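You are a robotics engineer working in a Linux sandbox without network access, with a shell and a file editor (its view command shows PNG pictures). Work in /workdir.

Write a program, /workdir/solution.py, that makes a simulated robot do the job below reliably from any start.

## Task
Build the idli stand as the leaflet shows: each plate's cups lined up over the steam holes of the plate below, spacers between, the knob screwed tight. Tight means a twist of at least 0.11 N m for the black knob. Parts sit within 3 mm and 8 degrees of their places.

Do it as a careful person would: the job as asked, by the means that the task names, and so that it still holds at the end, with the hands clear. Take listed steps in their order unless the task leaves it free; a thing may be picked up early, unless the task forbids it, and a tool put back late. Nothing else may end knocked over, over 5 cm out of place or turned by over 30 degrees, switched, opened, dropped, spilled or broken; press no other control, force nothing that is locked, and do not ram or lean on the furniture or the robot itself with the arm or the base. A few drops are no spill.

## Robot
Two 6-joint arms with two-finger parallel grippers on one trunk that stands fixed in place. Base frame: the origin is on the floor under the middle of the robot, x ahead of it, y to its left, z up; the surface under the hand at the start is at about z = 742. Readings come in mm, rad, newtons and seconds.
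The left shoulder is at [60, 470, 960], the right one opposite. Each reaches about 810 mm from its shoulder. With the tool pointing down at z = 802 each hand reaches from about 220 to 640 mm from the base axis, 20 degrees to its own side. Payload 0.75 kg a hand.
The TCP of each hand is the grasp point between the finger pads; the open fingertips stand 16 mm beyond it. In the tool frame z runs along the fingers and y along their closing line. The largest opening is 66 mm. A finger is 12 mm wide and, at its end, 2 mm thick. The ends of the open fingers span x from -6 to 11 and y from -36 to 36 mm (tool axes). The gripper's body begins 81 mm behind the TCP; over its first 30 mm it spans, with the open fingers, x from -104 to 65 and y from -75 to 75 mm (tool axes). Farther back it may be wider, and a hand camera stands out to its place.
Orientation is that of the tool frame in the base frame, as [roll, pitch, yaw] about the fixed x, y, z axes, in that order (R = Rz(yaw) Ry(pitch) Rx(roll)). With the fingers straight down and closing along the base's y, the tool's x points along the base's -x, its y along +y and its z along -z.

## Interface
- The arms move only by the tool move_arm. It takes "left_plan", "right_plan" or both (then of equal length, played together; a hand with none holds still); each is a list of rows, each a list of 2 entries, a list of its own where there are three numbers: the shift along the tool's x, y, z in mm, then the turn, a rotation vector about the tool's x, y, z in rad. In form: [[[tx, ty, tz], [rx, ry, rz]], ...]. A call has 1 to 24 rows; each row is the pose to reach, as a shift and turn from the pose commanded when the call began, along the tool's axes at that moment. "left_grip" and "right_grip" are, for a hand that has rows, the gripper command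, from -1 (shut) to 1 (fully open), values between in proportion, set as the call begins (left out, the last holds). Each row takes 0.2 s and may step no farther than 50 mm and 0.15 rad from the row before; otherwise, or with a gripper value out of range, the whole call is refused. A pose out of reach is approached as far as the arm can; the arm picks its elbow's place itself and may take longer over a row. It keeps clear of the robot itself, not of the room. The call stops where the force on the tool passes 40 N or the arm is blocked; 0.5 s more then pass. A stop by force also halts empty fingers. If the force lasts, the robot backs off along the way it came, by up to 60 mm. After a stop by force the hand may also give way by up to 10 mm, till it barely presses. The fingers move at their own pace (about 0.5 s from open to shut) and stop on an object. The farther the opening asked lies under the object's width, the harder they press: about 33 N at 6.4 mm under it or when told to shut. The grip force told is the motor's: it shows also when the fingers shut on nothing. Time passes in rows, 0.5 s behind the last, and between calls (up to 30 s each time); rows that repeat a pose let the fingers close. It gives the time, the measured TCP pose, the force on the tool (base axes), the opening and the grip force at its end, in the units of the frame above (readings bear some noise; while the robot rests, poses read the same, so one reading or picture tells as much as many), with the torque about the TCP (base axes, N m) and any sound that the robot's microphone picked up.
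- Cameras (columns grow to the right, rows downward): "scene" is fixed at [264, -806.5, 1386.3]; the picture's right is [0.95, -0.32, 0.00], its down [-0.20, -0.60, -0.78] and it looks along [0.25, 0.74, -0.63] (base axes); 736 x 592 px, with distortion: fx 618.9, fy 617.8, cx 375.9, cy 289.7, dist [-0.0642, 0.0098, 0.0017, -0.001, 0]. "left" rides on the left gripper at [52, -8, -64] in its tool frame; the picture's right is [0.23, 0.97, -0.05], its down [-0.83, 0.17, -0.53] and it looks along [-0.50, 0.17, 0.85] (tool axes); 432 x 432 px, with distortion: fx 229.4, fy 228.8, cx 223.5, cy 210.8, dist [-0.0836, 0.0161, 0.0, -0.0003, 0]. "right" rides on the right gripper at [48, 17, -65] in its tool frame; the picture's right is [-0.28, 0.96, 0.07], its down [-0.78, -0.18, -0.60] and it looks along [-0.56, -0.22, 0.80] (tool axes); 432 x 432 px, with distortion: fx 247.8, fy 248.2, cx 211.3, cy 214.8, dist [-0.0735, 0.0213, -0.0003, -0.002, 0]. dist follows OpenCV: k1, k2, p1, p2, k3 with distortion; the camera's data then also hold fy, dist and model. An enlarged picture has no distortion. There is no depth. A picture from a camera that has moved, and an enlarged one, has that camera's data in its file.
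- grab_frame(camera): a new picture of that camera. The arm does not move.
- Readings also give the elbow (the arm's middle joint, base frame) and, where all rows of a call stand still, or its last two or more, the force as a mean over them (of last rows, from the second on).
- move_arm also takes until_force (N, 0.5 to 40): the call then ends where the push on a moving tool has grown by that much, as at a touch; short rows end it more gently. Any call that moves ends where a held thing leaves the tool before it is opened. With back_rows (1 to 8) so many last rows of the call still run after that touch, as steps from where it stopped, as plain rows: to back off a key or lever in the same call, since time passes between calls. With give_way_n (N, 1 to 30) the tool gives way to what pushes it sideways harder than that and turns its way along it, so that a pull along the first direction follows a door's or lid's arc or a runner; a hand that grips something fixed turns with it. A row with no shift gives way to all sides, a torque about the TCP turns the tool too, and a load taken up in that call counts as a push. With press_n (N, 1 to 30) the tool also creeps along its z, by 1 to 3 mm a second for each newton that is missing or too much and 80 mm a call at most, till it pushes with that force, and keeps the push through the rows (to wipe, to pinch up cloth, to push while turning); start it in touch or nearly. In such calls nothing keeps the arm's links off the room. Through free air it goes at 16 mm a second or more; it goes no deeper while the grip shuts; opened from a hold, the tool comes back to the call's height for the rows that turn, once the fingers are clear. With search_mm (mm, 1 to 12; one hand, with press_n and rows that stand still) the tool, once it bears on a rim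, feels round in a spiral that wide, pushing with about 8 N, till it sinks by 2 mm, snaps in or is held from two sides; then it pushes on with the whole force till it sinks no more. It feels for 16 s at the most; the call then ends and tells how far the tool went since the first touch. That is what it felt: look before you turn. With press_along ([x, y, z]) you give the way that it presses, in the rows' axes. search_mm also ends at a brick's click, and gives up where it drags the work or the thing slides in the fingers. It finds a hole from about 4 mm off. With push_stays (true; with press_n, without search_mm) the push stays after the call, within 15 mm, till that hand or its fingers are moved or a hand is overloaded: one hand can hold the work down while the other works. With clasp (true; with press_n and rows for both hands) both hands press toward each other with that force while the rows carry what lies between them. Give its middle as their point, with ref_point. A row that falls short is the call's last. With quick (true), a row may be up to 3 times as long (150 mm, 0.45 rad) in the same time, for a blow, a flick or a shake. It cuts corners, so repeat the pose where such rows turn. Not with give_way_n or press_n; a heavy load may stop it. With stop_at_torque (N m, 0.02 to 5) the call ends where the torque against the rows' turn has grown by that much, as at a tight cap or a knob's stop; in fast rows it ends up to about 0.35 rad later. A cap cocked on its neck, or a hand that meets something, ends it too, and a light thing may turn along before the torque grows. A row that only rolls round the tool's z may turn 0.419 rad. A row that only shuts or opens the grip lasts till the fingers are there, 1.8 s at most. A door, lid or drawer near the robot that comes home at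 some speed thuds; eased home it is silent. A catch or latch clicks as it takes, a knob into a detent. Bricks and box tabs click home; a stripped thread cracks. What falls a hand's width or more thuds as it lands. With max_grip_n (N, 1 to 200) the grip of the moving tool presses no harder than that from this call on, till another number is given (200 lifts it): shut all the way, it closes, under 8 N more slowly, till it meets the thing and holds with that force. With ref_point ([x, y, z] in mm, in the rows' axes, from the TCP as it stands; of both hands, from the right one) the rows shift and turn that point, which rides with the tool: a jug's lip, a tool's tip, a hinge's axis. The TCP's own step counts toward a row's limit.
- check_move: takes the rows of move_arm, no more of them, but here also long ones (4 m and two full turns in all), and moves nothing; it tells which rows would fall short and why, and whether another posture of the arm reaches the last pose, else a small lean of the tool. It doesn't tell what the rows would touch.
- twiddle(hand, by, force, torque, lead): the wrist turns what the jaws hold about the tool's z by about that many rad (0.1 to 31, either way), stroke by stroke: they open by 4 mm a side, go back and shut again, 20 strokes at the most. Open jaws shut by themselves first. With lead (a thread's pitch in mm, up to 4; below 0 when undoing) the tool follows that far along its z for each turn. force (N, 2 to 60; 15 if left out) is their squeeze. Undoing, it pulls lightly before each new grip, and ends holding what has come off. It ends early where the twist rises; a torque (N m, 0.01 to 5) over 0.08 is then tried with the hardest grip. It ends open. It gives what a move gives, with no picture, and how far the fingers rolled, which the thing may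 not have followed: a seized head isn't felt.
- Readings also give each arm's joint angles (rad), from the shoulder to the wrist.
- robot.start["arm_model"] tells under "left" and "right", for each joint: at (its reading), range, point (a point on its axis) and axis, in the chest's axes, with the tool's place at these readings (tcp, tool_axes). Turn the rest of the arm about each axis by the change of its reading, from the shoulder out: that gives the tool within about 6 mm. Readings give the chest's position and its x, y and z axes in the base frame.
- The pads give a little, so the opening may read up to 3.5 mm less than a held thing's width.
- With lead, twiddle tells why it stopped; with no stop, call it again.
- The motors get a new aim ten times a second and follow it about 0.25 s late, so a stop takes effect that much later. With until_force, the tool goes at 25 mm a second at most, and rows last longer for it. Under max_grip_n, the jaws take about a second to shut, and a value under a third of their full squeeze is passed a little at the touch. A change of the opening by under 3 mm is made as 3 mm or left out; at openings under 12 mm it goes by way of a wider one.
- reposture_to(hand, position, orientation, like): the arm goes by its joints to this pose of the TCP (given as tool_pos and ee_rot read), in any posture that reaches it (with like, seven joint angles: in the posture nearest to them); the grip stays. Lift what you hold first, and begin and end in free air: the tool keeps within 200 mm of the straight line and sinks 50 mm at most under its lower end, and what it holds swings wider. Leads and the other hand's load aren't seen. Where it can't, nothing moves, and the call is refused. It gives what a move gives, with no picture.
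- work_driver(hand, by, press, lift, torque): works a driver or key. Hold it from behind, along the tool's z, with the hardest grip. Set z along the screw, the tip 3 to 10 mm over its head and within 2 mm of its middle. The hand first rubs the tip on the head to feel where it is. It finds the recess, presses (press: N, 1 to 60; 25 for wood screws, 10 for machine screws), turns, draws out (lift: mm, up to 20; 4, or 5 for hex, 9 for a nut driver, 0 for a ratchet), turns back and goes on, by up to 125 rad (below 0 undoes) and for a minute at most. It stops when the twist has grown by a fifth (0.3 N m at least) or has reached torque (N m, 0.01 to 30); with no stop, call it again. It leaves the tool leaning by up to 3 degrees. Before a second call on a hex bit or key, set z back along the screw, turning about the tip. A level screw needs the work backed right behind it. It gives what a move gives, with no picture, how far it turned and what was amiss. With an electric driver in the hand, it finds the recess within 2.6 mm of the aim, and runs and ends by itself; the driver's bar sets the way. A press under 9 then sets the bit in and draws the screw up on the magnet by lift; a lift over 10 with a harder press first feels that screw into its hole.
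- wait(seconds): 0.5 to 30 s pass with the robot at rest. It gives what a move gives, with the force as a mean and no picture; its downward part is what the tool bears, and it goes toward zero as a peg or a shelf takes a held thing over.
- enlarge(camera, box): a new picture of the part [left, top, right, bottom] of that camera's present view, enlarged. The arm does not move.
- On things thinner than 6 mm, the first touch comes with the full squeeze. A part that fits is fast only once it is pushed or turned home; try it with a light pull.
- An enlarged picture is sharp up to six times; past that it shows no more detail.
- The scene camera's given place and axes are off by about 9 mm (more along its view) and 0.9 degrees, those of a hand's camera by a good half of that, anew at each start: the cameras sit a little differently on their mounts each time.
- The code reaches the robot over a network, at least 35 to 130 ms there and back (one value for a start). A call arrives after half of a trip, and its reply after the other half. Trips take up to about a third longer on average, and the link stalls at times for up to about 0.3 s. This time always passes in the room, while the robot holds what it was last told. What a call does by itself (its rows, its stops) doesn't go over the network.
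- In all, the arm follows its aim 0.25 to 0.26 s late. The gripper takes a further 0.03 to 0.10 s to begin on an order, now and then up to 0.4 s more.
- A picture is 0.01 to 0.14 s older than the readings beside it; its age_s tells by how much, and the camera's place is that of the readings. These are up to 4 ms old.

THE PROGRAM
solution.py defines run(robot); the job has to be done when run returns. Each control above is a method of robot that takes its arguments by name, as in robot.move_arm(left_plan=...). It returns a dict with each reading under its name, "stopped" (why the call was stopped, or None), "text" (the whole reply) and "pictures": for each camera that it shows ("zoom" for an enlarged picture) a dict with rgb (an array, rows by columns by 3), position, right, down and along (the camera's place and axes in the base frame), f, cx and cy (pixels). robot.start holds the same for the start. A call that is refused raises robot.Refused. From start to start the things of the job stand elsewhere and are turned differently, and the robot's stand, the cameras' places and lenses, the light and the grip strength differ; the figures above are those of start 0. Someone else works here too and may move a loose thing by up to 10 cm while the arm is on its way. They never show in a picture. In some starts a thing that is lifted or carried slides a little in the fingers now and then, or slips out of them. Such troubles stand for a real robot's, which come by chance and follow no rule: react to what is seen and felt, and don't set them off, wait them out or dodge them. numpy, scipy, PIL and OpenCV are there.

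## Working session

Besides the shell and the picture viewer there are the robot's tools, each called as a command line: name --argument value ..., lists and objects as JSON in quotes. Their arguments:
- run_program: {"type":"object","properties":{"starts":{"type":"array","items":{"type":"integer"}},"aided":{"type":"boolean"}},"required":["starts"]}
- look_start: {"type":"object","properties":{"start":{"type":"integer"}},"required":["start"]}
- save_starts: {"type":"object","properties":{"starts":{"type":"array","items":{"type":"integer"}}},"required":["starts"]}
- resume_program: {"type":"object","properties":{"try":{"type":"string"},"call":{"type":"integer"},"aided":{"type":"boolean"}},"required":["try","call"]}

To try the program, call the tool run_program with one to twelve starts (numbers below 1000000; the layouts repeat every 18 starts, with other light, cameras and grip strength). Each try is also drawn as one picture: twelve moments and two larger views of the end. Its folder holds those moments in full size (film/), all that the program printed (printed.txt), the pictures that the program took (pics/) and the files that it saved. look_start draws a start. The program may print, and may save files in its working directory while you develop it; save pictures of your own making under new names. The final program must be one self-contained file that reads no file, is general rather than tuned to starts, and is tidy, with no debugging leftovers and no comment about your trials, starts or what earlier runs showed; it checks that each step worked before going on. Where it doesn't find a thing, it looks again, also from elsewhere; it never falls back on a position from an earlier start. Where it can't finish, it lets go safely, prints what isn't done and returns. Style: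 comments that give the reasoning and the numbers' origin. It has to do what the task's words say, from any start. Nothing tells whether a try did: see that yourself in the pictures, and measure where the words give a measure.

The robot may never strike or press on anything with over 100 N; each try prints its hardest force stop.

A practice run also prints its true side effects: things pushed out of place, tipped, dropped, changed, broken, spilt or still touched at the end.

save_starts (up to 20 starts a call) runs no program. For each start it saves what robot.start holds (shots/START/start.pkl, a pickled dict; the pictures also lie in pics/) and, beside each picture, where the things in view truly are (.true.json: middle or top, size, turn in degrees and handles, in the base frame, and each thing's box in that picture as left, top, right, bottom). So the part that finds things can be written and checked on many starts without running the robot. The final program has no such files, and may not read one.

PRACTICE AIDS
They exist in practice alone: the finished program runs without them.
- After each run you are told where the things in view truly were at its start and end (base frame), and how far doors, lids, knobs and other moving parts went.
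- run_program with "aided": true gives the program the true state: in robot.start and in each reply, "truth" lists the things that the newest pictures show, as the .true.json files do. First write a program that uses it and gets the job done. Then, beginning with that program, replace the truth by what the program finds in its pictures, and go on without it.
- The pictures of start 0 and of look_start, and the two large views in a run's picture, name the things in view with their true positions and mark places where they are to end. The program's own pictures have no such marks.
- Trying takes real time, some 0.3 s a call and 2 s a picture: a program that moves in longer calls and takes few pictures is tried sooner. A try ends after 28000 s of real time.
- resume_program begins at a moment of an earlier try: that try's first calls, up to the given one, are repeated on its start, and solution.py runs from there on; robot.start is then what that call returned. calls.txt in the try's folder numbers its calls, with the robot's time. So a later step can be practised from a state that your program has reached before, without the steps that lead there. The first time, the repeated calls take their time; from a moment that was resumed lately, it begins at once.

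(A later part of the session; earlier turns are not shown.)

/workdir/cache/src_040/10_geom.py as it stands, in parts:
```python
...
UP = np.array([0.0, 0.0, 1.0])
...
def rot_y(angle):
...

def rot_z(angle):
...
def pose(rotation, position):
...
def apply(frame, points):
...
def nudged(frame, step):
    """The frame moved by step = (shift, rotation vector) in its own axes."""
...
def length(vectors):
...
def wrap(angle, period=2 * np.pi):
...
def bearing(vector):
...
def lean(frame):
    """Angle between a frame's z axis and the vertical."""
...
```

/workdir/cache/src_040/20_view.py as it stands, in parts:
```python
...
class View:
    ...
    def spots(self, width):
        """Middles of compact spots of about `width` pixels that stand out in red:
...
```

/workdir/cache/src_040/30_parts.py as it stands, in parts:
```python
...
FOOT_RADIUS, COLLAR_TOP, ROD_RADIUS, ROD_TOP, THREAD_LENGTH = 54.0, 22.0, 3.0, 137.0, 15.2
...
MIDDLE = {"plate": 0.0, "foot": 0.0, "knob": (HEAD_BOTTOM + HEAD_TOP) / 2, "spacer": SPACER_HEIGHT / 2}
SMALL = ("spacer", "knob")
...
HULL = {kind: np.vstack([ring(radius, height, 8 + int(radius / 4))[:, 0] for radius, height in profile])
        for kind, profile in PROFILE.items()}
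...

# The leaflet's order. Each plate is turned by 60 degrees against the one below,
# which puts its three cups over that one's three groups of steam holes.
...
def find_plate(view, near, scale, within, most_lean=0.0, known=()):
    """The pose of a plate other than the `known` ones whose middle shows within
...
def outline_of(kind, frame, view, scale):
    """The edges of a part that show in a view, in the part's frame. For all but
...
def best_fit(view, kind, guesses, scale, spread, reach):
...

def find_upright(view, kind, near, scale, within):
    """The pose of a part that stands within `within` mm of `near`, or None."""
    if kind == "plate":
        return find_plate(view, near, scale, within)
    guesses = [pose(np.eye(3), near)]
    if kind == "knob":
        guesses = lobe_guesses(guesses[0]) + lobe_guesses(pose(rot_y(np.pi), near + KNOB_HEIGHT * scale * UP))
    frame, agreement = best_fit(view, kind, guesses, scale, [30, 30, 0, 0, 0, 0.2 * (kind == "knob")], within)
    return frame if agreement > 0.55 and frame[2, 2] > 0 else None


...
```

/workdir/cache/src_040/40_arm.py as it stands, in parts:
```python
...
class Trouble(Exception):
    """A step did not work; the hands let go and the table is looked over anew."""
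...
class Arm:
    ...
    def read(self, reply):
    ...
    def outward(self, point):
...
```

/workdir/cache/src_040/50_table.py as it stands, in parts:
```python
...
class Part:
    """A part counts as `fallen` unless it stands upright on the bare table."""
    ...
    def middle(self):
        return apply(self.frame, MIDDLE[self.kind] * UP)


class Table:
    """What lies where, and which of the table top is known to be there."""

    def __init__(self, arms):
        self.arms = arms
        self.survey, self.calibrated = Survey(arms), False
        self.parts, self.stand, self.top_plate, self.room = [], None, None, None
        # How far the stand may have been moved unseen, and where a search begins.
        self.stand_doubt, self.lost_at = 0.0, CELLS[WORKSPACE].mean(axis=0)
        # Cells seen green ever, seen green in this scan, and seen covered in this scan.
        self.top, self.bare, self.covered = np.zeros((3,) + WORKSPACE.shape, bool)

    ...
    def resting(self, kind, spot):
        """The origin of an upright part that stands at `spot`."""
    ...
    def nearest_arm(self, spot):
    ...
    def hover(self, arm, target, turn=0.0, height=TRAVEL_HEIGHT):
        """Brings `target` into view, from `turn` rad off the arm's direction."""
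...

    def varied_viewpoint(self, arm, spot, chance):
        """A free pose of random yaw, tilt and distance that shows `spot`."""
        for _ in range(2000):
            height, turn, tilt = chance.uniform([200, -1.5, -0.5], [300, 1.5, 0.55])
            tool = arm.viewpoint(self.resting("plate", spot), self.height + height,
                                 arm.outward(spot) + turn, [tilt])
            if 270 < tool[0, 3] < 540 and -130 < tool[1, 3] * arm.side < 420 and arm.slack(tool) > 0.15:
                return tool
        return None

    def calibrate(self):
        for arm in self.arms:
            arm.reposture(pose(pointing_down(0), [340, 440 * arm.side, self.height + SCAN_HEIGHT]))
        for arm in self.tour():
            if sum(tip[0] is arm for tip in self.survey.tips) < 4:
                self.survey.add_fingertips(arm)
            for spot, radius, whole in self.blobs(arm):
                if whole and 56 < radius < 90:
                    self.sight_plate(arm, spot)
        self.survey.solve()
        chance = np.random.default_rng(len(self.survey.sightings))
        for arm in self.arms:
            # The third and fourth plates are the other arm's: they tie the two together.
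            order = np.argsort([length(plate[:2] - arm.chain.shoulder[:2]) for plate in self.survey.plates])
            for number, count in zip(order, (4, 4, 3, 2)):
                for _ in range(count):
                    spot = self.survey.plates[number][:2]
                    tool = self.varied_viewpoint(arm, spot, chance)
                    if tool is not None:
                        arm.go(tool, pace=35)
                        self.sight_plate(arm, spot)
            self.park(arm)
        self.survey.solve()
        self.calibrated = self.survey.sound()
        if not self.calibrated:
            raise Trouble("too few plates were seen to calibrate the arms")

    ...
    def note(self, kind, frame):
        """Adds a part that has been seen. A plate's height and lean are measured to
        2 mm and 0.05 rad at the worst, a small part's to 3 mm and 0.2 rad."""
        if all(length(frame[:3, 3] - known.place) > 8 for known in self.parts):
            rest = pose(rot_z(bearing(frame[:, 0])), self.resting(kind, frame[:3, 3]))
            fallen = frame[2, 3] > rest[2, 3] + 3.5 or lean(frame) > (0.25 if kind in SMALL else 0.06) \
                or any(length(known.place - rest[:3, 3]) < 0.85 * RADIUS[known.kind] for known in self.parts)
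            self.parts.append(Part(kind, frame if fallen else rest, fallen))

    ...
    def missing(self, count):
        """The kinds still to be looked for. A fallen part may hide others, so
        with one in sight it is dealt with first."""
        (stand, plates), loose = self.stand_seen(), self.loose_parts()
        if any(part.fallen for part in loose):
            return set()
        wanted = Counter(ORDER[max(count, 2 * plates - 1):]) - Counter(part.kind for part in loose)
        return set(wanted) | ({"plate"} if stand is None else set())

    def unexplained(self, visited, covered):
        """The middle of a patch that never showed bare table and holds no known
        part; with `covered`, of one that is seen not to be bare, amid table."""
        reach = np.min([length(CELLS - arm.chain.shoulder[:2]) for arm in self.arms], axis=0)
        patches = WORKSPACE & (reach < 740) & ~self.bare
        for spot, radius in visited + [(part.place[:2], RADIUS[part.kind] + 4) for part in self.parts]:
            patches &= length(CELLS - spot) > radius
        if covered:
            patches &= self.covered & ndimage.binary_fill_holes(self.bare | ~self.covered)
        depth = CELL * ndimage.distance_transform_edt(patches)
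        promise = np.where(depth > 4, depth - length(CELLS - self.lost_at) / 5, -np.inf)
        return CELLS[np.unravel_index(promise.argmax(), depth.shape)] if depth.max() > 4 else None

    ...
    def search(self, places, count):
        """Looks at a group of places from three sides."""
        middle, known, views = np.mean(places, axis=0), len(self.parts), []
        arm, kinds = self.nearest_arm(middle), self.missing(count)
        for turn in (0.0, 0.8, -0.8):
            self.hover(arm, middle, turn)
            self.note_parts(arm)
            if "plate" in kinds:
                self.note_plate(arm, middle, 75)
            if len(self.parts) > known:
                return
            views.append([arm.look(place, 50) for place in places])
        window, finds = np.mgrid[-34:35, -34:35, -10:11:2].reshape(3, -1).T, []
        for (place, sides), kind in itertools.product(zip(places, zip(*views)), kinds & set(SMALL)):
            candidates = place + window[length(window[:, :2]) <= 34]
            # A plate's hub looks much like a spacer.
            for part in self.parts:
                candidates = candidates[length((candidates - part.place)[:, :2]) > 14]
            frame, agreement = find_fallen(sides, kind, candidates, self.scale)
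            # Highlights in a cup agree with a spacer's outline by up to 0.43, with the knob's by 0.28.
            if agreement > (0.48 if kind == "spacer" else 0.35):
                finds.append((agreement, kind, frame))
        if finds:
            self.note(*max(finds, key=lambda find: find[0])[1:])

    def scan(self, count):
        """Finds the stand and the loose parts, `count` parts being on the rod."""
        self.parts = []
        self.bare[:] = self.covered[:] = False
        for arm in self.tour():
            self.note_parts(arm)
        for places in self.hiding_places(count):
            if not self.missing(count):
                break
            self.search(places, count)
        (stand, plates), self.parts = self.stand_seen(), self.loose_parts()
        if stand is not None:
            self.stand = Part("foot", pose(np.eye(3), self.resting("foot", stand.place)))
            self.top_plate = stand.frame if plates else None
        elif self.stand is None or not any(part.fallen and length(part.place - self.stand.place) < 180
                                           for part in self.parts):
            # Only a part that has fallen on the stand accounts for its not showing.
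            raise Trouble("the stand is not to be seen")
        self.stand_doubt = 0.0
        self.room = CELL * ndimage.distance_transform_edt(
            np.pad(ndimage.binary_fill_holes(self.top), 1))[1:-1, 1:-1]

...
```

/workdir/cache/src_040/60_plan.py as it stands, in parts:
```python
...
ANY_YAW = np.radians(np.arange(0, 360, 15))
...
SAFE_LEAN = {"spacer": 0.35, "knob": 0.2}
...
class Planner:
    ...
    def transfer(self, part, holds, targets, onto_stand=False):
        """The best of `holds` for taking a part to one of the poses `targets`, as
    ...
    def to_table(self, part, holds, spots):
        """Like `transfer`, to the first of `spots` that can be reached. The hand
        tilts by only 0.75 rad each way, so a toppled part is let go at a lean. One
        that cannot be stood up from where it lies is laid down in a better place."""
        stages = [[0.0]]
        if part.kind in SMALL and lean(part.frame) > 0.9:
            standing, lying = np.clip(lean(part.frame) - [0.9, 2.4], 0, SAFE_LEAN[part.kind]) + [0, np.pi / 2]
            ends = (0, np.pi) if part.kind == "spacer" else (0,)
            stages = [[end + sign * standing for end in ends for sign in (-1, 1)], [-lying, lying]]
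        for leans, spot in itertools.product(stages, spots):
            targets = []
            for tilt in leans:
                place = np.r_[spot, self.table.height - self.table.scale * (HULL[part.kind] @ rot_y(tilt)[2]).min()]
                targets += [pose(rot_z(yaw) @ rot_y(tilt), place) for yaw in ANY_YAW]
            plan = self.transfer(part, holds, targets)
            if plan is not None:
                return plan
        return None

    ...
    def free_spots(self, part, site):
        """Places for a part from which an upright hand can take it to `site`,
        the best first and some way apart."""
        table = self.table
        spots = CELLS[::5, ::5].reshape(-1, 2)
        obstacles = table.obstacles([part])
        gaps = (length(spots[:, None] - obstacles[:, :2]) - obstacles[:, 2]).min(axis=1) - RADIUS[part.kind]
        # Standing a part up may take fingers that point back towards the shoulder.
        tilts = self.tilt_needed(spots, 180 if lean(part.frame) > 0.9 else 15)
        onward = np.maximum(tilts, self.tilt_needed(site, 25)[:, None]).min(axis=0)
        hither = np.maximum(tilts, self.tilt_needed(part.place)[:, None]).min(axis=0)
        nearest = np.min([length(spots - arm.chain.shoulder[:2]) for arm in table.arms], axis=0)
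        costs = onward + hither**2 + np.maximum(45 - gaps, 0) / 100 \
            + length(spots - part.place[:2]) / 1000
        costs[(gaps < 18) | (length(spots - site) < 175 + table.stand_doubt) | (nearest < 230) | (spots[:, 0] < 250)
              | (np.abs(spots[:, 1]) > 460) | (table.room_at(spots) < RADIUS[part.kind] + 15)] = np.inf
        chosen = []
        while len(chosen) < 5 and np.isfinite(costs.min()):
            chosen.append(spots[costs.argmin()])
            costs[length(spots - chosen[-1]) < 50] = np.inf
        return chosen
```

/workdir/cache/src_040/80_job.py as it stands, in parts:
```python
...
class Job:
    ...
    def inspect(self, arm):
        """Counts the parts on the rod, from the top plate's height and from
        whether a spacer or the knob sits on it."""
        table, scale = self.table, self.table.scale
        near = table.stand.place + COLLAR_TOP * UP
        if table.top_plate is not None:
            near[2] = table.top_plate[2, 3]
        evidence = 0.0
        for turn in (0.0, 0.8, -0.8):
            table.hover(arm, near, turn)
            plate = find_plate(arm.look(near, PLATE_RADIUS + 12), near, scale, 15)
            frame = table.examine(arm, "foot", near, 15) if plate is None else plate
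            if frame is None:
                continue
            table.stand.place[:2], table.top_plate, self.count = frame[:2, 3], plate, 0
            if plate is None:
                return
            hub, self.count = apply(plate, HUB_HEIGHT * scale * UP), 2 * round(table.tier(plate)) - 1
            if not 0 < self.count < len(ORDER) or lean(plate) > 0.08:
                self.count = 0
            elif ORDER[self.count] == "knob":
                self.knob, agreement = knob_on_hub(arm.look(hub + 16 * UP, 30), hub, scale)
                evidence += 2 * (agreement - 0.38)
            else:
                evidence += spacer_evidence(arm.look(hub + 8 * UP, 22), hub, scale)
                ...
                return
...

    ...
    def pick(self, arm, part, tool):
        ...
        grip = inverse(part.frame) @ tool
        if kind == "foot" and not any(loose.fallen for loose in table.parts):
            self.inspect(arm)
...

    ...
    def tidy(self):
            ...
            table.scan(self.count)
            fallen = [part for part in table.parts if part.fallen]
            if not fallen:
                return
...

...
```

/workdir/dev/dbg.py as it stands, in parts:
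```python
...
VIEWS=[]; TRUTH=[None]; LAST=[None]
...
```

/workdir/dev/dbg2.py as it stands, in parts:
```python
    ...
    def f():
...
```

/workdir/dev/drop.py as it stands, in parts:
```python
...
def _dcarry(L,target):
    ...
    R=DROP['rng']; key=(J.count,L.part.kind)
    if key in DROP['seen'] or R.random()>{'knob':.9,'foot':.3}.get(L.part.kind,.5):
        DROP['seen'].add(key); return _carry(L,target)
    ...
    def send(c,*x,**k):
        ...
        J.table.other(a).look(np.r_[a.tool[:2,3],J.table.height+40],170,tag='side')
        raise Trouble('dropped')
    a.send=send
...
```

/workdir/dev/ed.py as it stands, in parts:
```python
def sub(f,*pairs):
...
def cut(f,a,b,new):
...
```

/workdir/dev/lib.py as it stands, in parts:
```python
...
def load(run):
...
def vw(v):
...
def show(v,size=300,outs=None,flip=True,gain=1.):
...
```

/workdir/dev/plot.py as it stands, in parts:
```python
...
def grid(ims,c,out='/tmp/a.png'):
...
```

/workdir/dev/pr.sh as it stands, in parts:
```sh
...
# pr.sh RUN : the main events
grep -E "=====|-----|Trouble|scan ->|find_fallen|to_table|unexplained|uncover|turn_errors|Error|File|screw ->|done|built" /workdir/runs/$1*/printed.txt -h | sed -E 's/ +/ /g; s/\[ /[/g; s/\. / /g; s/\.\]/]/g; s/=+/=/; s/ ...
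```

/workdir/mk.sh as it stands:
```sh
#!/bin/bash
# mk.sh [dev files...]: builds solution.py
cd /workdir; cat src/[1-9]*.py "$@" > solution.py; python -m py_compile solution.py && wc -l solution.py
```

```bash
cd /workdir; awk '$1+0>=310' runs/041_start23/printed.txt | grep -E "scan ->|to_table|track|pick|find_fallen.* 0\.[4-9][0-9] \[|lower|uncover" | sed -E 's/ +/ /g; s/ slack [-0-9.]+//g' | cut -c1-170 | head -16; echo;  awk '$1+0<=700' runs/041_start25/printed.txt | grep -E "scan ->|to_table|track|pick|find_fallen.* 0\.[4-9][0-9] \[|lower|uncover|---" | sed -E 's/ +/ /g; s/ slack [-0-9.]+//g' | cut -c1-170 | head -36
```

```text
472s v193 find_fallen -> spacer 0.51 [553. 169. 741.] lean 0.50
472s v193 find_fallen -> spacer 0.47 [601. 227. 743.] lean 0.55
472s v193 scan -> foot[411. -71. 737.] spacer[553. 169. 741.]! kpppss
472s v193 to_table -> holds 13 best 0.03 spots 5 left tilt 0.30 turn 0.28 -> [260. 30. 737.] lean 0.00 tilt 0.20 turn 0.10
472s v193 pick left spacer[553. 169. 741.]! tilt 0.30 turn 0.28
508s v194 track -> spacer w 28.0 [0.29] None
517s v194 lower -> False gap [ 2.08 -2.67 4.69] lag -5.9 tilt 0.30 turn 0.28 w 27.8
678s v290 find_fallen -> spacer 0.48 [535. 239. 742.] lean 0.49
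678s v290 find_fallen -> spacer 0.50 [556. 175. 741.] lean 0.48
678s v290 find_fallen -> spacer 0.46 [605. 230. 743.] lean 0.57
678s v290 scan -> foot[411. -71. 737.] spacer[556. 175. 741.]! kpppss
678s v290 to_table -> holds 16 best 0.10 spots 5 left tilt 0.30 turn 0.75 -> [260. 30. 737.] lean 0.00 tilt 0.18 turn 0.10
678s v290 pick left spacer[556. 175. 741.]! tilt 0.30 turn 0.75
716s v291 track -> spacer w 27.8 [0.29] None
726s v291 lower -> False gap [ 3.58 -2.83 3.22] lag -5.5 tilt 0.30 turn 0.75 w 27.0

58s v59 scan -> foot[519. -71. 739.] kppppsss
62s v61 to_table -> holds 467 best 0.00 spots 5 right tilt 0.00 turn 0.00 -> [ 410. -130. 739.] lean 0.00 tilt 0.00 turn 0.27
62s v61 pick right spacer[335. -8. 739.] tilt 0.00 turn 0.00
64s v62 track -> spacer w 28.1 [0.76] [0.54 0.09 0. ] [ 0. 0. -3.67]
69s v62 lower -> True gap [-1.8 -3.56 0.46] lag -7.6 tilt 0.00 turn -0.06 w 28.1
69s v62 -----
129s v118 scan -> foot[519. -71. 739.] kppppsss
132s v120 to_table -> holds 468 best 0.01 spots 5 right tilt 0.00 turn 0.35 -> [ 410. -130. 739.] lean 0.00 tilt 0.00 turn 0.27
132s v120 pick right spacer[335. -7. 739.] tilt 0.00 turn 0.35
136s v121 track -> spacer w 28.1 [0.74] [ 0.39 -0.22 0. ] [ 0. 0. -2.92]
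141s v121 lower -> True gap [-0.25 -1.04 -0.28] lag -4.5 tilt 0.00 turn 0.30 w 28.1
144s v122 track -> spacer w 15.9 [0.84] [ 0.1 0.1 -0.22] [-0.17 0.15 3.57]
148s v123 track -> spacer w 15.9 [0.81] [ 0.03 -0.04 0.03] [-0.01 -0.19 1.33]
156s v123 lower -> True gap [0.92 0.41 0.74] lag -0.8 tilt 0.00 turn 0.20 w 15.9
160s v123 to_table -> holds 77 best 0.05 spots 1 right tilt 0.30 turn 0.00 -> [330. 30. 739.] lean 0.00 tilt 0.30 turn -0.03
160s v123 pick right foot[519. -71. 739.] tilt 0.30 turn 0.00
178s v125 lower -> True gap [-0.66 -0.32 -0.18] lag -5.5 tilt 0.30 turn -0.00 w 33.9
186s v126 -----
260s v214 find_fallen -> spacer 0.41 [470. -25. 737.] lean 1.10
351s v267 find_fallen -> spacer 0.47 [442. 207. 741.] lean 1.03
351s v267 find_fallen -> spacer 0.41 [402. 233. 749.] lean 1.09
640s v403 scan -> foot[445. -50. 739.] kppppss
654s v405 to_table -> holds 198 best 0.01 spots 1 right tilt 0.10 turn 0.00 -> [330. -10. 739.] lean 0.00 tilt 0.10 turn 0.01
654s v405 pick right foot[446. -49. 739.] tilt 0.10 turn 0.00
668s v407 lower -> True gap [1.1 0.11 0.48] lag -4.5 tilt 0.10 turn 0.00 w 33.9
672s v407 -----
```

```bash
cd /workdir; awk '$1>=63 && $1<=69.5' runs/041_start25/steps.txt | sed -E 's/ +/ /g' | cut -c1-170; echo; awk '$1>=666 && $1<=673' runs/041_start25/steps.txt | sed -E 's/ +/ /g' | cut -c1-170; grep -B12 -A3 "out of reach" runs/041_start22/printed.txt | sed -E 's/ +/ /g' | cut -c1-150; cd dev; python - <<'E'
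from lib import *
A=load('041_start25')['views']; B=load('041_start23')['views']; C=load('041_start20')['views']
def near(V,p,a,b,n):
    L=[v for v in V[a:b] if v['point'] is not None]; return sorted(L,key=lambda v:length(v['point'][:2]-p))[:n]
grid([show(v,260) for v in [A[126],A[405]]+[B[101]]+near(B,[356,-105],101,193,3)+near(C,[250,164],328,490,2)],4)
print([(v['i'],v['tag'],v['point'].round()) for v in C[328:490] if v['point'] is not None and length(v['point'][:2]-[250,164])<40])
E
awk '$1+0>=1040 && $1+0<1490' /workdir/runs/041_start20/printed.txt | grep unexpl | awk '{printf "%s %s%s%s ",$1,$5,$6,$7}'; echo;  awk '$1+0>=311 && $1+0<473' /workdir/runs/041_start23/printed.txt | grep unexpl | awk '{printf "%s %s%s%s ",$1,$5,$6,$7}'
```

```text
64.5 r go<travel 11 tip [334.5 -10.1 783.5] ax [-0.4 -0.6] yaw 149.6 lead [ 2 -11 2 1 -4 7] F [0.5, 0.9, 2.8] w 28.1 
65.4 r trim<settle 1 tip [335.4 -8.2 770.4] ax [-0.2 -0.3] yaw 146.8 lead [ 2 -12 10 0 -12 8] F [-0.6, 0.6, 2.6] w 28.1 
66.2 r trim<settle 1 tip [335. -8.6 762.8] ax [-0.1 -0.2] yaw 146.1 lead [ 2 -13 6 1 -7 10] F [-2.6, -4.5, 1.8] w 28.1 
67.0 r trim<lower 1 tip [334.7 -8.9 758.6] ax [-0.1 -0.2] yaw 146.0 lead [ 2 -9 4 0 -7 9] F [2.1, 3.0, 2.7] w 28.1 
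67.8 r trim<lower 1 tip [334.8 -9. 753.4] ax [-0.1 -0.1] yaw 145.9 lead [ 2 -9 -1 0 -1 6] F [1.2, 2.1, 2.0] w 28.1 
68.6 r trim<lower 1 tip [334.5 -9. 751.4] ax [-0.1 -0.1] yaw 145.8 lead [ 2 -6 -1 0 -7 6] F [-0.1, -0.4, 2.7] w 28.1 
69.3 r trim<lower 1 tip [333.5 -11.3 744.2] ax [-0.4 -0.7] yaw 145.8 lead [ 3 -15 1 0 -19 6] F [-6.6, -10.6, 3.8] w 28.1 

666.2 r trim<lower 1 tip [444.3 -50. 837. ] ax [2.7 2.8] yaw 137.4 lead [ 0 -11 -1 2 -3 -2] F [-6.4, -6.9, 0.5] w 33.9 
667.0 r trim<lower 1 tip [444.1 -49.9 833.1] ax [2.5 2.7] yaw 137.4 lead [ -1 -11 2 0 -9 -2] F [-3.6, -3.6, 2.4] w 33.9 
667.7 r trim<lower 1 tip [445.7 -50.2 829.2] ax [2.6 2.8] yaw 137.3 lead [ 1 -9 1 1 -8 -3] F [-1.5, -0.3, 2.5] w 33.9 
668.5 r trim<lower 1 tip [446.8 -49.3 827.7] ax [2.8 3. ] yaw 137.3 lead [ 1 -9 2 1 -4 -2] F [2.2, 2.2, 3.9] w 33.9 
670.0 r grip<pick 4 tip [447. -49.5 827.7] ax [2.8 3. ] yaw 137.3 lead [ 2 -9 2 1 -4 -1] F [-2.2, -1.0, 1.9] w 0.0 
671.6 r rise<pick 5 tip [444.4 -52.4 840.4] ax [2.4 2.4] yaw 137.0 lead [ 2 -37 -24 1 7 -3] F [0.5, 1.5, -5.7] w 0.0 
1429s v583 unexplained -> [644. 228.]
1469s v598 find_fallen -> knob 0.20 [653. 202. 742.] lean 0.47
1469s v598 unexplained -> [654. 52.]
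1510s v610 find_fallen -> knob 0.21 [666. 79. 766.] lean 2.16
1510s v610 unexplained -> [678. -92.]
1549s v620 find_fallen -> knob 0.25 [702. -56. 749.] lean 1.08
1549s v620 unexplained -> [206. 196.]
1586s v627 find_fallen -> knob 0.12 [205. 199. 753.] lean 2.47
1586s v627 unexplained -> [206. 280.]
1625s v633 find_fallen -> knob 0.12 [196. 247. 738.] lean 1.32
1625s v633 unexplained -> [208. 456.]
1659s v636 -----
Trouble: the left arm did not finish a move (out of reach).
1679s v652 note plate [433.7 -77.3 849.2] lean 0.12
1712s v667 unexplained -> [548. -90.]
1723s v676 find_fallen -> knob 0.15 [ 561. -125. 762.] lean 1.94
[(337, 'examine', array([240., 156., 745.])), (342, 'examine', array([238., 152., 745.])), (398, 'examine', array([238., 154., 745.])), (400, 'examine', array([250., 176., 745.])), (415, 'examine', array([242., 154., 745.])), (416, 'examine', array([218., 152., 745.])), (421, 'examine', array([244., 156., 745.])), (424, 'examine', array([240., 154., 745.])), (425, 'examine', array([240., 154., 745.])), (437, 'examine', array([236., 152., 745.])), (438, 'examine', array([246., 174., 745.])), (439, 'examine', array([246., 174., 745.])), (459, 'examine', array([242., 156., 745.])), (462, 'examine', array([246., 156., 745.])), (466, 'examine', array([240., 152., 745.])), (477, 'examine', array([242., 154., 745.])), (479, 'examine', array([216., 156., 745.])), (480, 'search', array([240., 154., 748.])), (485, 'examine', array([244., 154., 745.])), (486, 'search', array([240., 154., 748.])), (488, 'examine', array([238., 152., 745.]))]
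1111s [478.36.] 1124s [452.122.] 1167s None 1210s [214.-52.] 1257s [212.18.] 1306s [206.-116.] 1352s [208.-182.] 1390s [206.82.] 1435s [240.154.] 1480s [208.-248.] 
369s None 
```

View /tmp/a.png

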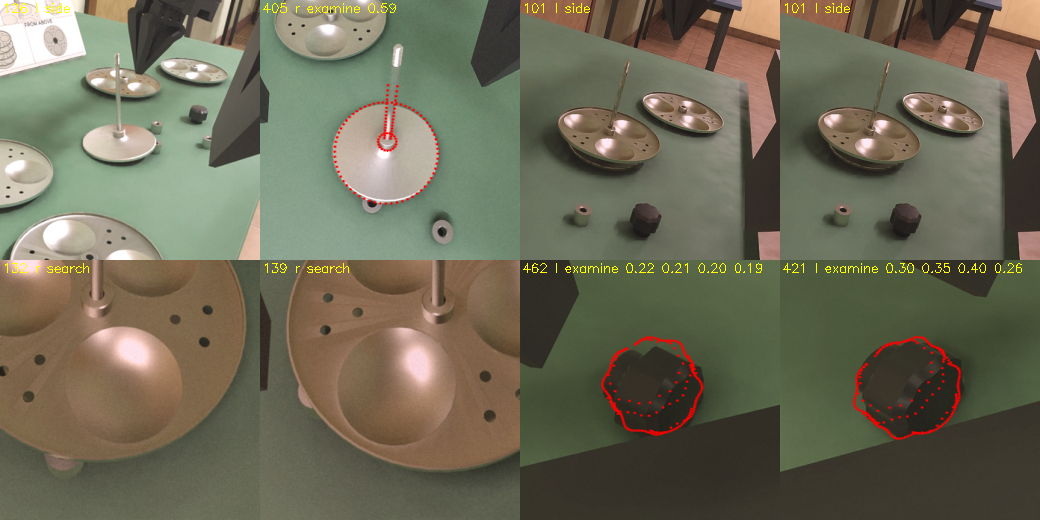

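```bash
cd /workdir; for d in runs/0{28,29,3?,41}_*; do awk -v d=$(basename $d) '/find_fallen/{if($6>b[$5]){b[$5]=$6; l[$5]=$NF}} / pick .*(spacer|knob).*!/{k=($0~/spacer/)?"spacer":"knob"; printf "\n%s %s %s ag %s lean %s:",d,$2,k,b[k],l[k]; n=3; delete b} /track ->/{if(n>0){n--; s=$0; sub(/.* w /,"",s); sub(/\].*/,"",s); printf " w%s]",s}}' $d/printed.txt; done 2>/dev/null | cut -c1-150; echo; grep -h "inspect ->.*count 0" runs/0{25,39}_*/printed.txt | grep -o '\[[0-9. ]*\]$' | sort | tr '\n' ' '; awk '$1+0>=1227 && $1+0<1430' runs/041_start22/printed.txt | sed -E 's/ +/ /g' | cut -c1-100 | head -20;  awk '$1+0>=1679' runs/041_start22/printed.txt | grep -E "note|scan" | sed -E 's/ +/ /g' | cut -c1-100
```

```text
029_start0 v53 spacer ag 0.63 lean 1.54: w27.6 [0.81] w15.3 [0.78] w15.3 [0.80]
032_start9 v149 knob ag 0.65 lean 1.57: w44.5 [0.74] w26.7 [0.13 0.83 0.83 0.83 0.83] w26.7 [0.84]
032_start9 v204 spacer ag 0.70 lean 1.57: w27.7 [0.70] w15.6 [0.68 0.51 0.68 0.52 0.68] w15.5 [0.79]
034_start13 v91 spacer ag 0.67 lean 0.01: w28.0 [0.84] w15.2 [0.80] w15.2 [0.84]
034_start13 v259 spacer ag 0.64 lean 1.55: w28.0 [0.62] w15.2 [0.46 0.51 0.51 0.48 0.47] w15.2 [0.56 0.52 0.46 0.60 0.56]
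041_start18 v268 spacer ag 0.81 lean 1.38: w28.1 [0.81] w15.2 [0.76] w15.2 [0.86]
041_start19 v293 spacer ag 0.85 lean 0.39: w28.2 [0.81] w16.6 [0.83] w16.6 [0.86]
041_start20 v324 knob ag 0.71 lean 3.12: w43.9 [0.62] w26.4 [0.30 0.21 0.21 0.14 0.18] w26.4 [0.24 0.12 0.14 0.16 0.15]
041_start20 v490 knob ag 0.60 lean 1.57: w43.9 [0.44] w26.5 [0.58 0.59 0.59 0.59 0.48] w26.4 [0.65 0.65 0.65 0.65 0.65]
041_start20 v539 knob ag 0.61 lean 1.57: w43.9 [0.59] w26.4 [0.66 0.40 0.40 0.66 0.67] w26.4 [0.67 0.67 0.67 0.67 0.67]
041_start20 v599 knob ag 0.57 lean 1.56: w43.9 [0.67] w26.4 [0.70 0.70 0.66 0.70 0.32] w26.4 [0.60 0.59 0.44 0.60 0.32]
041_start20 v651 knob ag 0.63 lean 1.57: w43.9 [0.55] w26.4 [0.58 0.57 0.39 0.29 0.58] w26.4 [0.57 0.57 0.57 0.40 0.42]
041_start20 v723 knob ag 0.63 lean 1.57: w43.9 [0.59] w26.4 [0.61 0.46 0.43 0.24 0.33] w26.4 [0.56 0.56 0.56 0.39 0.44]
041_start20 v878 knob ag 0.57 lean 1.59: w43.9 [0.62]
041_start22 v329 spacer ag 0.73 lean 1.58: w28.0 [0.81] w15.2 [0.65 0.64 0.65 0.31 0.31] w15.2 [0.78]
041_start22 v699 knob ag 0.51 lean 1.56: w43.6 [0.55] w26.4 [0.61 0.61 0.61 0.54 0.43] w26.4 [0.69 0.69 0.69 0.69 0.68]
041_start23 v193 spacer ag 0.51 lean 0.50: w28.0 [0.29]
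041_start23 v290 spacer ag 0.50 lean 0.48: w27.8 [0.29]

[0.67] [0.69] [0.70] [0.70] [0.70] [0.70] [0.71] [0.71] [0.71] [0.72] [0.72] [0.72] [0.72] [0.72] [0.73] [0.74] [0.74] [0.75] [0.75] [0.75] [0.75] [0.75] [0.76] [0.76] [0.76] [0.76] [0.76] [0.76] [0.76] [0.76] [0.76] [0.77] [0.77] [0.77] [0.77] [0.77] [0.77] [0.77] [0.77] [0.77] [0.77] [0.77] [0.77] [0.78] [0.78] [0.78] [0.78] [0.78] [0.78] [0.78] [0.78] [0.78] [0.78] [0.78] [0.79] [0.79] [0.79] [0.79] [0.79] [0.79] [0.79] [0.80] [0.80] [0.80] [0.80] [0.80] [0.80] [0.80] [0.80] [0.81] [0.81] [0.81] [0.81] [0.81] [0.81] [0.82] [0.82] [0.82] [0.82] [0.82] [0.82] [0.82] [0.82] [0.83] [0.83] [0.83] [0.83] [0.83] [0.83] [0.83] [0.83] [0.84] [0.84] [0.84] [0.84] [0.84] [0.84] [0.84] [0.84] [0.85] [0.85] [0.87] 1227s v491 ===== DROP knob 7 at [402. -86. 906.] from rod 32
1230s v492 -----
1272s v521 note plate [434.2 -77.1 847.4] lean 0.09
1282s v523 unexplained -> [546. -88.]
1294s v532 find_fallen -> knob 0.11 [ 560. -126. 765.] lean 1.86
1294s v532 unexplained -> [512. -40.]
1336s v542 find_fallen -> knob 0.15 [509. -34. 748.] lean 1.43
1336s v542 unexplained -> None
1378s v565 find_fallen -> knob 0.14 [406. -75. 843.] lean 0.63
1378s v565 find_fallen -> knob 0.15 [ 477. -111. 836.] lean 0.80
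1378s v565 find_fallen -> knob 0.22 [477. -64. 846.] lean 0.76
1378s v565 find_fallen -> knob 0.22 [483. -30. 846.] lean 1.30
1378s v565 find_fallen -> knob 0.16 [377. -55. 859.] lean 2.87
1378s v565 find_fallen -> knob 0.31 [375. -53. 835.] lean 0.27
1378s v565 unexplained -> [652. 128.]
1429s v583 find_fallen -> knob 0.19 [665. 95. 768.] lean 2.38
1429s v583 unexplained -> [644. 228.]
1679s v652 note plate [433.7 -77.3 849.2] lean 0.12
1766s v699 note knob [376.2 -74. 854.4] lean 1.56
1766s v699 scan -> foot[434. -77. 739.] knob[376. -74. 854.]! 
1868s v719 note knob [ 271.8 -153.6 739.3] lean 0.00
1889s v731 note plate [434.4 -76.8 847.6] lean 0.01
1899s v735 scan -> foot[434. -77. 739.] k
```

```bash
cd /workdir/dev; cat > e_.py <<'E'
from ed import *
sub('30_parts.py','''def find_upright(view, kind, near, scale, within):
    """The pose of a part that stands within `within` mm of `near`, or None."""
    if kind == "plate":
        return find_plate(view, near, scale, within)
    guesses''','''def propped_guesses(frame):
    """Poses of a foot whose rim has come down on another part, 13 to 27 mm high."""
    return [nudged(frame, np.r_[FOOT_RADIUS * tilt * UP, rot_z(yaw) @ [tilt, 0, 0]])
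            for tilt in (0.12, 0.18, 0.25) for yaw in np.arange(16) * np.pi / 8]


def find_standing(view, kind, near, scale, within):
    """The pose of a foot, spacer or knob that stands within `within` mm of `near`, or None."""
    guesses''','''    return frame if agreement > 0.55 and frame[2, 2] > 0 else None
''','''    # The foot's rim alone, without its rod, agrees by up to 0.65.
    if kind == "foot" and 0.25 < agreement < 0.7:
        propped, better = best_fit(view, kind, propped_guesses(frame), scale, [9, 9, 2, 0.05, 0.05, 0], 8)
        if better > agreement + 0.04 and lean(propped) > LEVEL:
            frame, agreement = propped, better
    return frame if agreement > 0.55 and frame[2, 2] > 0 else None
''','''# The leaflet's order.''','''# A plate or foot seen to lean by less than this (rad) is level: lean is measured to 0.05.
LEVEL = 0.06

# The leaflet's order.''')
sub('50_table.py','find_upright','find_standing','''        """Adds a part that has been seen. A plate's height and lean are measured to
        2 mm and 0.05 rad at the worst, a small part's to 3 mm and 0.2 rad."""''','''        """Adds a part that has been seen. A small part's height and lean are
        measured to 3 mm and 0.2 rad at the worst."""''','(0.25 if kind in SMALL else 0.06)','(0.25 if kind in SMALL else LEVEL)',
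'''        if any(part.fallen for part in loose):
            return set()''','''        if any(part.fallen for part in loose) or stand is not None and stand.propped:
            return set()''',
'''        return apply(self.frame, MIDDLE[self.kind] * UP)
''','''        return apply(self.frame, MIDDLE[self.kind] * UP)

    @property
    def propped(self):
        return self.kind == "foot" and lean(self.frame) > LEVEL
''','''            self.stand = Part("foot", pose(np.eye(3), self.resting("foot", stand.place)))''',
'''            self.stand = stand if stand.propped else Part("foot", pose(np.eye(3), self.resting("foot", stand.place)))''',
'self.covered & ndimage.binary_fill_holes(self.bare | ~self.covered)','self.covered & (self.top | ndimage.binary_fill_holes(self.bare | ~self.covered))',
'''        """Looks at a group of places from three sides."""''','''        """Looks at a group of places from three sides, other ones each time."""''',
'''        for turn in (0.0, 0.8, -0.8):
            self.hover(arm, middle, turn)''','''        for turn in np.array([0.0, 0.8, -0.8]) + self.chance.uniform(-0.25, 0.25):
            self.hover(arm, middle, turn)''','-10:11:2]','-10:15:2]',
'''            # Highlights in a cup agree with a spacer's outline by up to 0.43, with the knob's by 0.28.
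            if agreement > (0.48 if kind == "spacer" else 0.35):''','''            # Highlights in a cup agree with a spacer's outline by up to 0.5, with the knob's by 0.3.
            if agreement > (0.56 if kind == "spacer" else 0.37):''',
'''    def varied_viewpoint(self, arm, spot, chance):''','''    def varied_viewpoint(self, arm, spot):''','tilt = chance.uniform','tilt = self.chance.uniform',
'''        chance = np.random.default_rng(len(self.survey.sightings))
''','','(arm, spot, chance)','(arm, spot)','''        self.arms = arms
        self.survey,''','''        self.arms, self.chance = arms, np.random.default_rng(0)
        self.survey,''')
cut('60_plan.py','''        that cannot be stood up from''','''            plan = self.transfer(part, holds, targets)''','''        that cannot be stood up from where it lies is laid down in a better place,
        if possible with its top towards the shoulder, where the hand comes from."""
        stages = [([0.0], np.pi)]
        if part.kind in SMALL and lean(part.frame) > 0.9:
            standing, lying = np.clip(lean(part.frame) - [0.9, 2.4], 0, SAFE_LEAN[part.kind]) + [0, np.pi / 2]
            ends = (0, np.pi) if part.kind == "spacer" else (0,)
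            stages = [([end + sign * standing for end in ends for sign in (-1, 1)], np.pi),
                      ([-lying, lying], 0.5), ([-lying, lying], np.pi)]
        for (leans, leeway), spot in itertools.product(stages, spots):
            targets, inward = [], self.table.nearest_arm(spot).outward(spot) + np.pi
            for tilt in leans:
                place = np.r_[spot, self.table.height - self.table.scale * (HULL[part.kind] @ rot_y(tilt)[2]).min()]
                targets += [pose(rot_z(yaw) @ rot_y(tilt), place) for yaw in ANY_YAW]
            targets = [target for target in targets if abs(wrap(bearing(target[:, 2]) - inward)) <= leeway]
''')
sub('60_plan.py','''            + length(spots - part.place[:2]) / 1000
''','''            + length(spots - part.place[:2]) / 1000 + np.maximum(290 - spots[:, 0], 0) / 200
''')
sub('80_job.py','''            fallen = [part for part in table.parts if part.fallen]
''','''            fallen = [table.stand] if table.stand.propped else [part for part in table.parts if part.fallen]
''','''not any(loose.fallen for loose in table.parts):''','''not any(each.fallen for each in table.parts + [part]):''',
'''            if frame is None:
                continue
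            table.stand.place''','''            if frame is None or plate is None and lean(frame) > LEVEL:
                continue
            table.stand.place''')
s=open('drop.py').read().replace("raise Trouble('dropped')","raise Trouble('dropped %d'%len(VIEWS))").replace("'foot':.3","'foot':.6 if J.count==0 else 0").replace('SEED=1','SEED=2'); open('drop.py','w').write(s)
E
python e_.py; python - <<'E'
from lib import *
import time
D=load('041_start25'); A=D['views']
for v in A[:420]:
    if v['tag']=='examine' and v['radius']>90:
        t=time.process_time(); f=find_standing(vw(v),'foot',v['point']-60*UP,D['scale'],v['radius']-85)
        print(v['i'],v['point'][:2].round(),'%.1fs'%(time.process_time()-t),None if f is None else (f[:3,3].round(1),round(lean(f),3),apply(f,66*UP).round(1),round(vw(v).agreement(apply(f,outline_of('foot',f,vw(v),D['scale']))),2)))
        if v['i']>190: break
E
```

```text
5 [224. 220.] 0.0s None
7 [490. 580.] 0.0s None
10 [662. 572.] 0.0s None
12 [534. 568.] 0.0s None
15 [564. 576.] 0.0s None
17 [520. -56.] 0.9s None
30 [232. 366.] 0.0s None
34 [210.  54.] 0.0s None
36 [220. 600.] 0.0s None
43 [ 494. -268.] 0.0s None
47 [516. -72.] 0.0s (array([519.2, -71. , 738.7]), np.float64(0.0), array([519.2, -71. , 804.7]), np.float64(0.76))
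51 [204. -42.] 0.0s None
53 [212.  22.] 0.0s None
55 [220.  84.] 0.0s None
58 [ 684. -372.] 0.0s None
61 [519. -71.] 0.0s (array([518.3, -71.3, 738.7]), np.float64(0.0), array([518.3, -71.3, 804.7]), np.float64(0.78))
67 [378. 192.] 0.0s None
69 [226. 212.] 0.0s None
71 [492. 580.] 0.0s None
74 [662. 572.] 0.0s None
79 [554. 576.] 0.0s None
81 [520. -54.] 0.8s None
94 [234. 370.] 0.0s None
97 [208.  54.] 0.0s None
105 [ 494. -270.] 0.0s None
109 [516. -72.] 0.0s (array([519. , -71.1, 738.7]), np.float64(0.0), array([519. , -71.1, 804.7]), np.float64(0.78))
112 [204. -54.] 0.0s None
114 [210.   0.] 0.0s None
118 [ 674. -378.] 0.0s None
120 [519. -71.] 0.0s (array([519.2, -71.2, 738.7]), np.float64(0.0), array([519.2, -71.2, 804.7]), np.float64(0.77))
125 [519. -71.] 0.0s (array([518.7, -71.3, 738.7]), np.float64(0.0), array([518.7, -71.3, 804.7]), np.float64(0.73))
130 [568. 590.] 0.0s None
132 [376. 192.] 0.0s None
134 [222. 214.] 0.0s None
136 [494. 580.] 0.0s None
140 [664. 570.] 0.0s None
142 [292. 590.] 0.0s None
147 [562. 574.] 0.0s None
151 [436. -56.] 0.9s (array([443.3, -50.2, 746.1]), np.float64(0.159), array([452.5, -45.3, 811.3]), np.float64(0.79))
159 [232. 368.] 0.0s None
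162 [208.  54.] 0.0s None
170 [ 496. -268.] 0.0s None
174 [442. -50.] 0.9s (array([443.2, -48.5, 744.7]), np.float64(0.145), array([452.4, -46. , 810. ]), np.float64(0.7))
177 [442. -50.] 0.9s (array([443.5, -50.2, 749. ]), np.float64(0.205), array([455.7, -44.7, 813.6]), np.float64(0.74))
180 [204. -52.] 0.0s None
182 [210.   2.] 0.0s None
184 [218.  64.] 0.0s None
188 [ 688. -372.] 0.0s None
240 [216. 102.] 0.0s None
```

```bash
cd /workdir; ./mk.sh >/dev/null; python dev/lint.py | grep -v shadows; ./mk.sh dev/dbg.py dev/dbg2.py dev/drop.py
cat > dev/dr.sh <<'E'
#!/bin/bash
# dr.sh NNN : drops and troubles of each start
for d in $(ls -dv /workdir/runs/$1_*); do echo -n "== $(basename $d): "; grep -E "DROP|Trouble|Not done|Error|-----" $d/printed.txt | grep -v "Trouble: dropped" | sed -E 's/===== //; s/ +/ /g; s/did not finish a move .stopped in row//; s/; the comm.*//' | awk '/DROP/{printf "%s/%s %s%s r%s; ",$1,$2,$4,$5,$NF; next} /-----/{t=$1"/"$2; next} {printf "\n    %s %s\n    ",t,substr($0,1,90)}' | grep -v '^ *$'; done
E
chmod +x dev/dr.sh
```

```text
unused global run
unused def run
long add 46
unused local wind_back {'self'}
unused local tighten {'self'}
undefined attempt {'trouble'}
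line 1232 117
2189 solution.py
```

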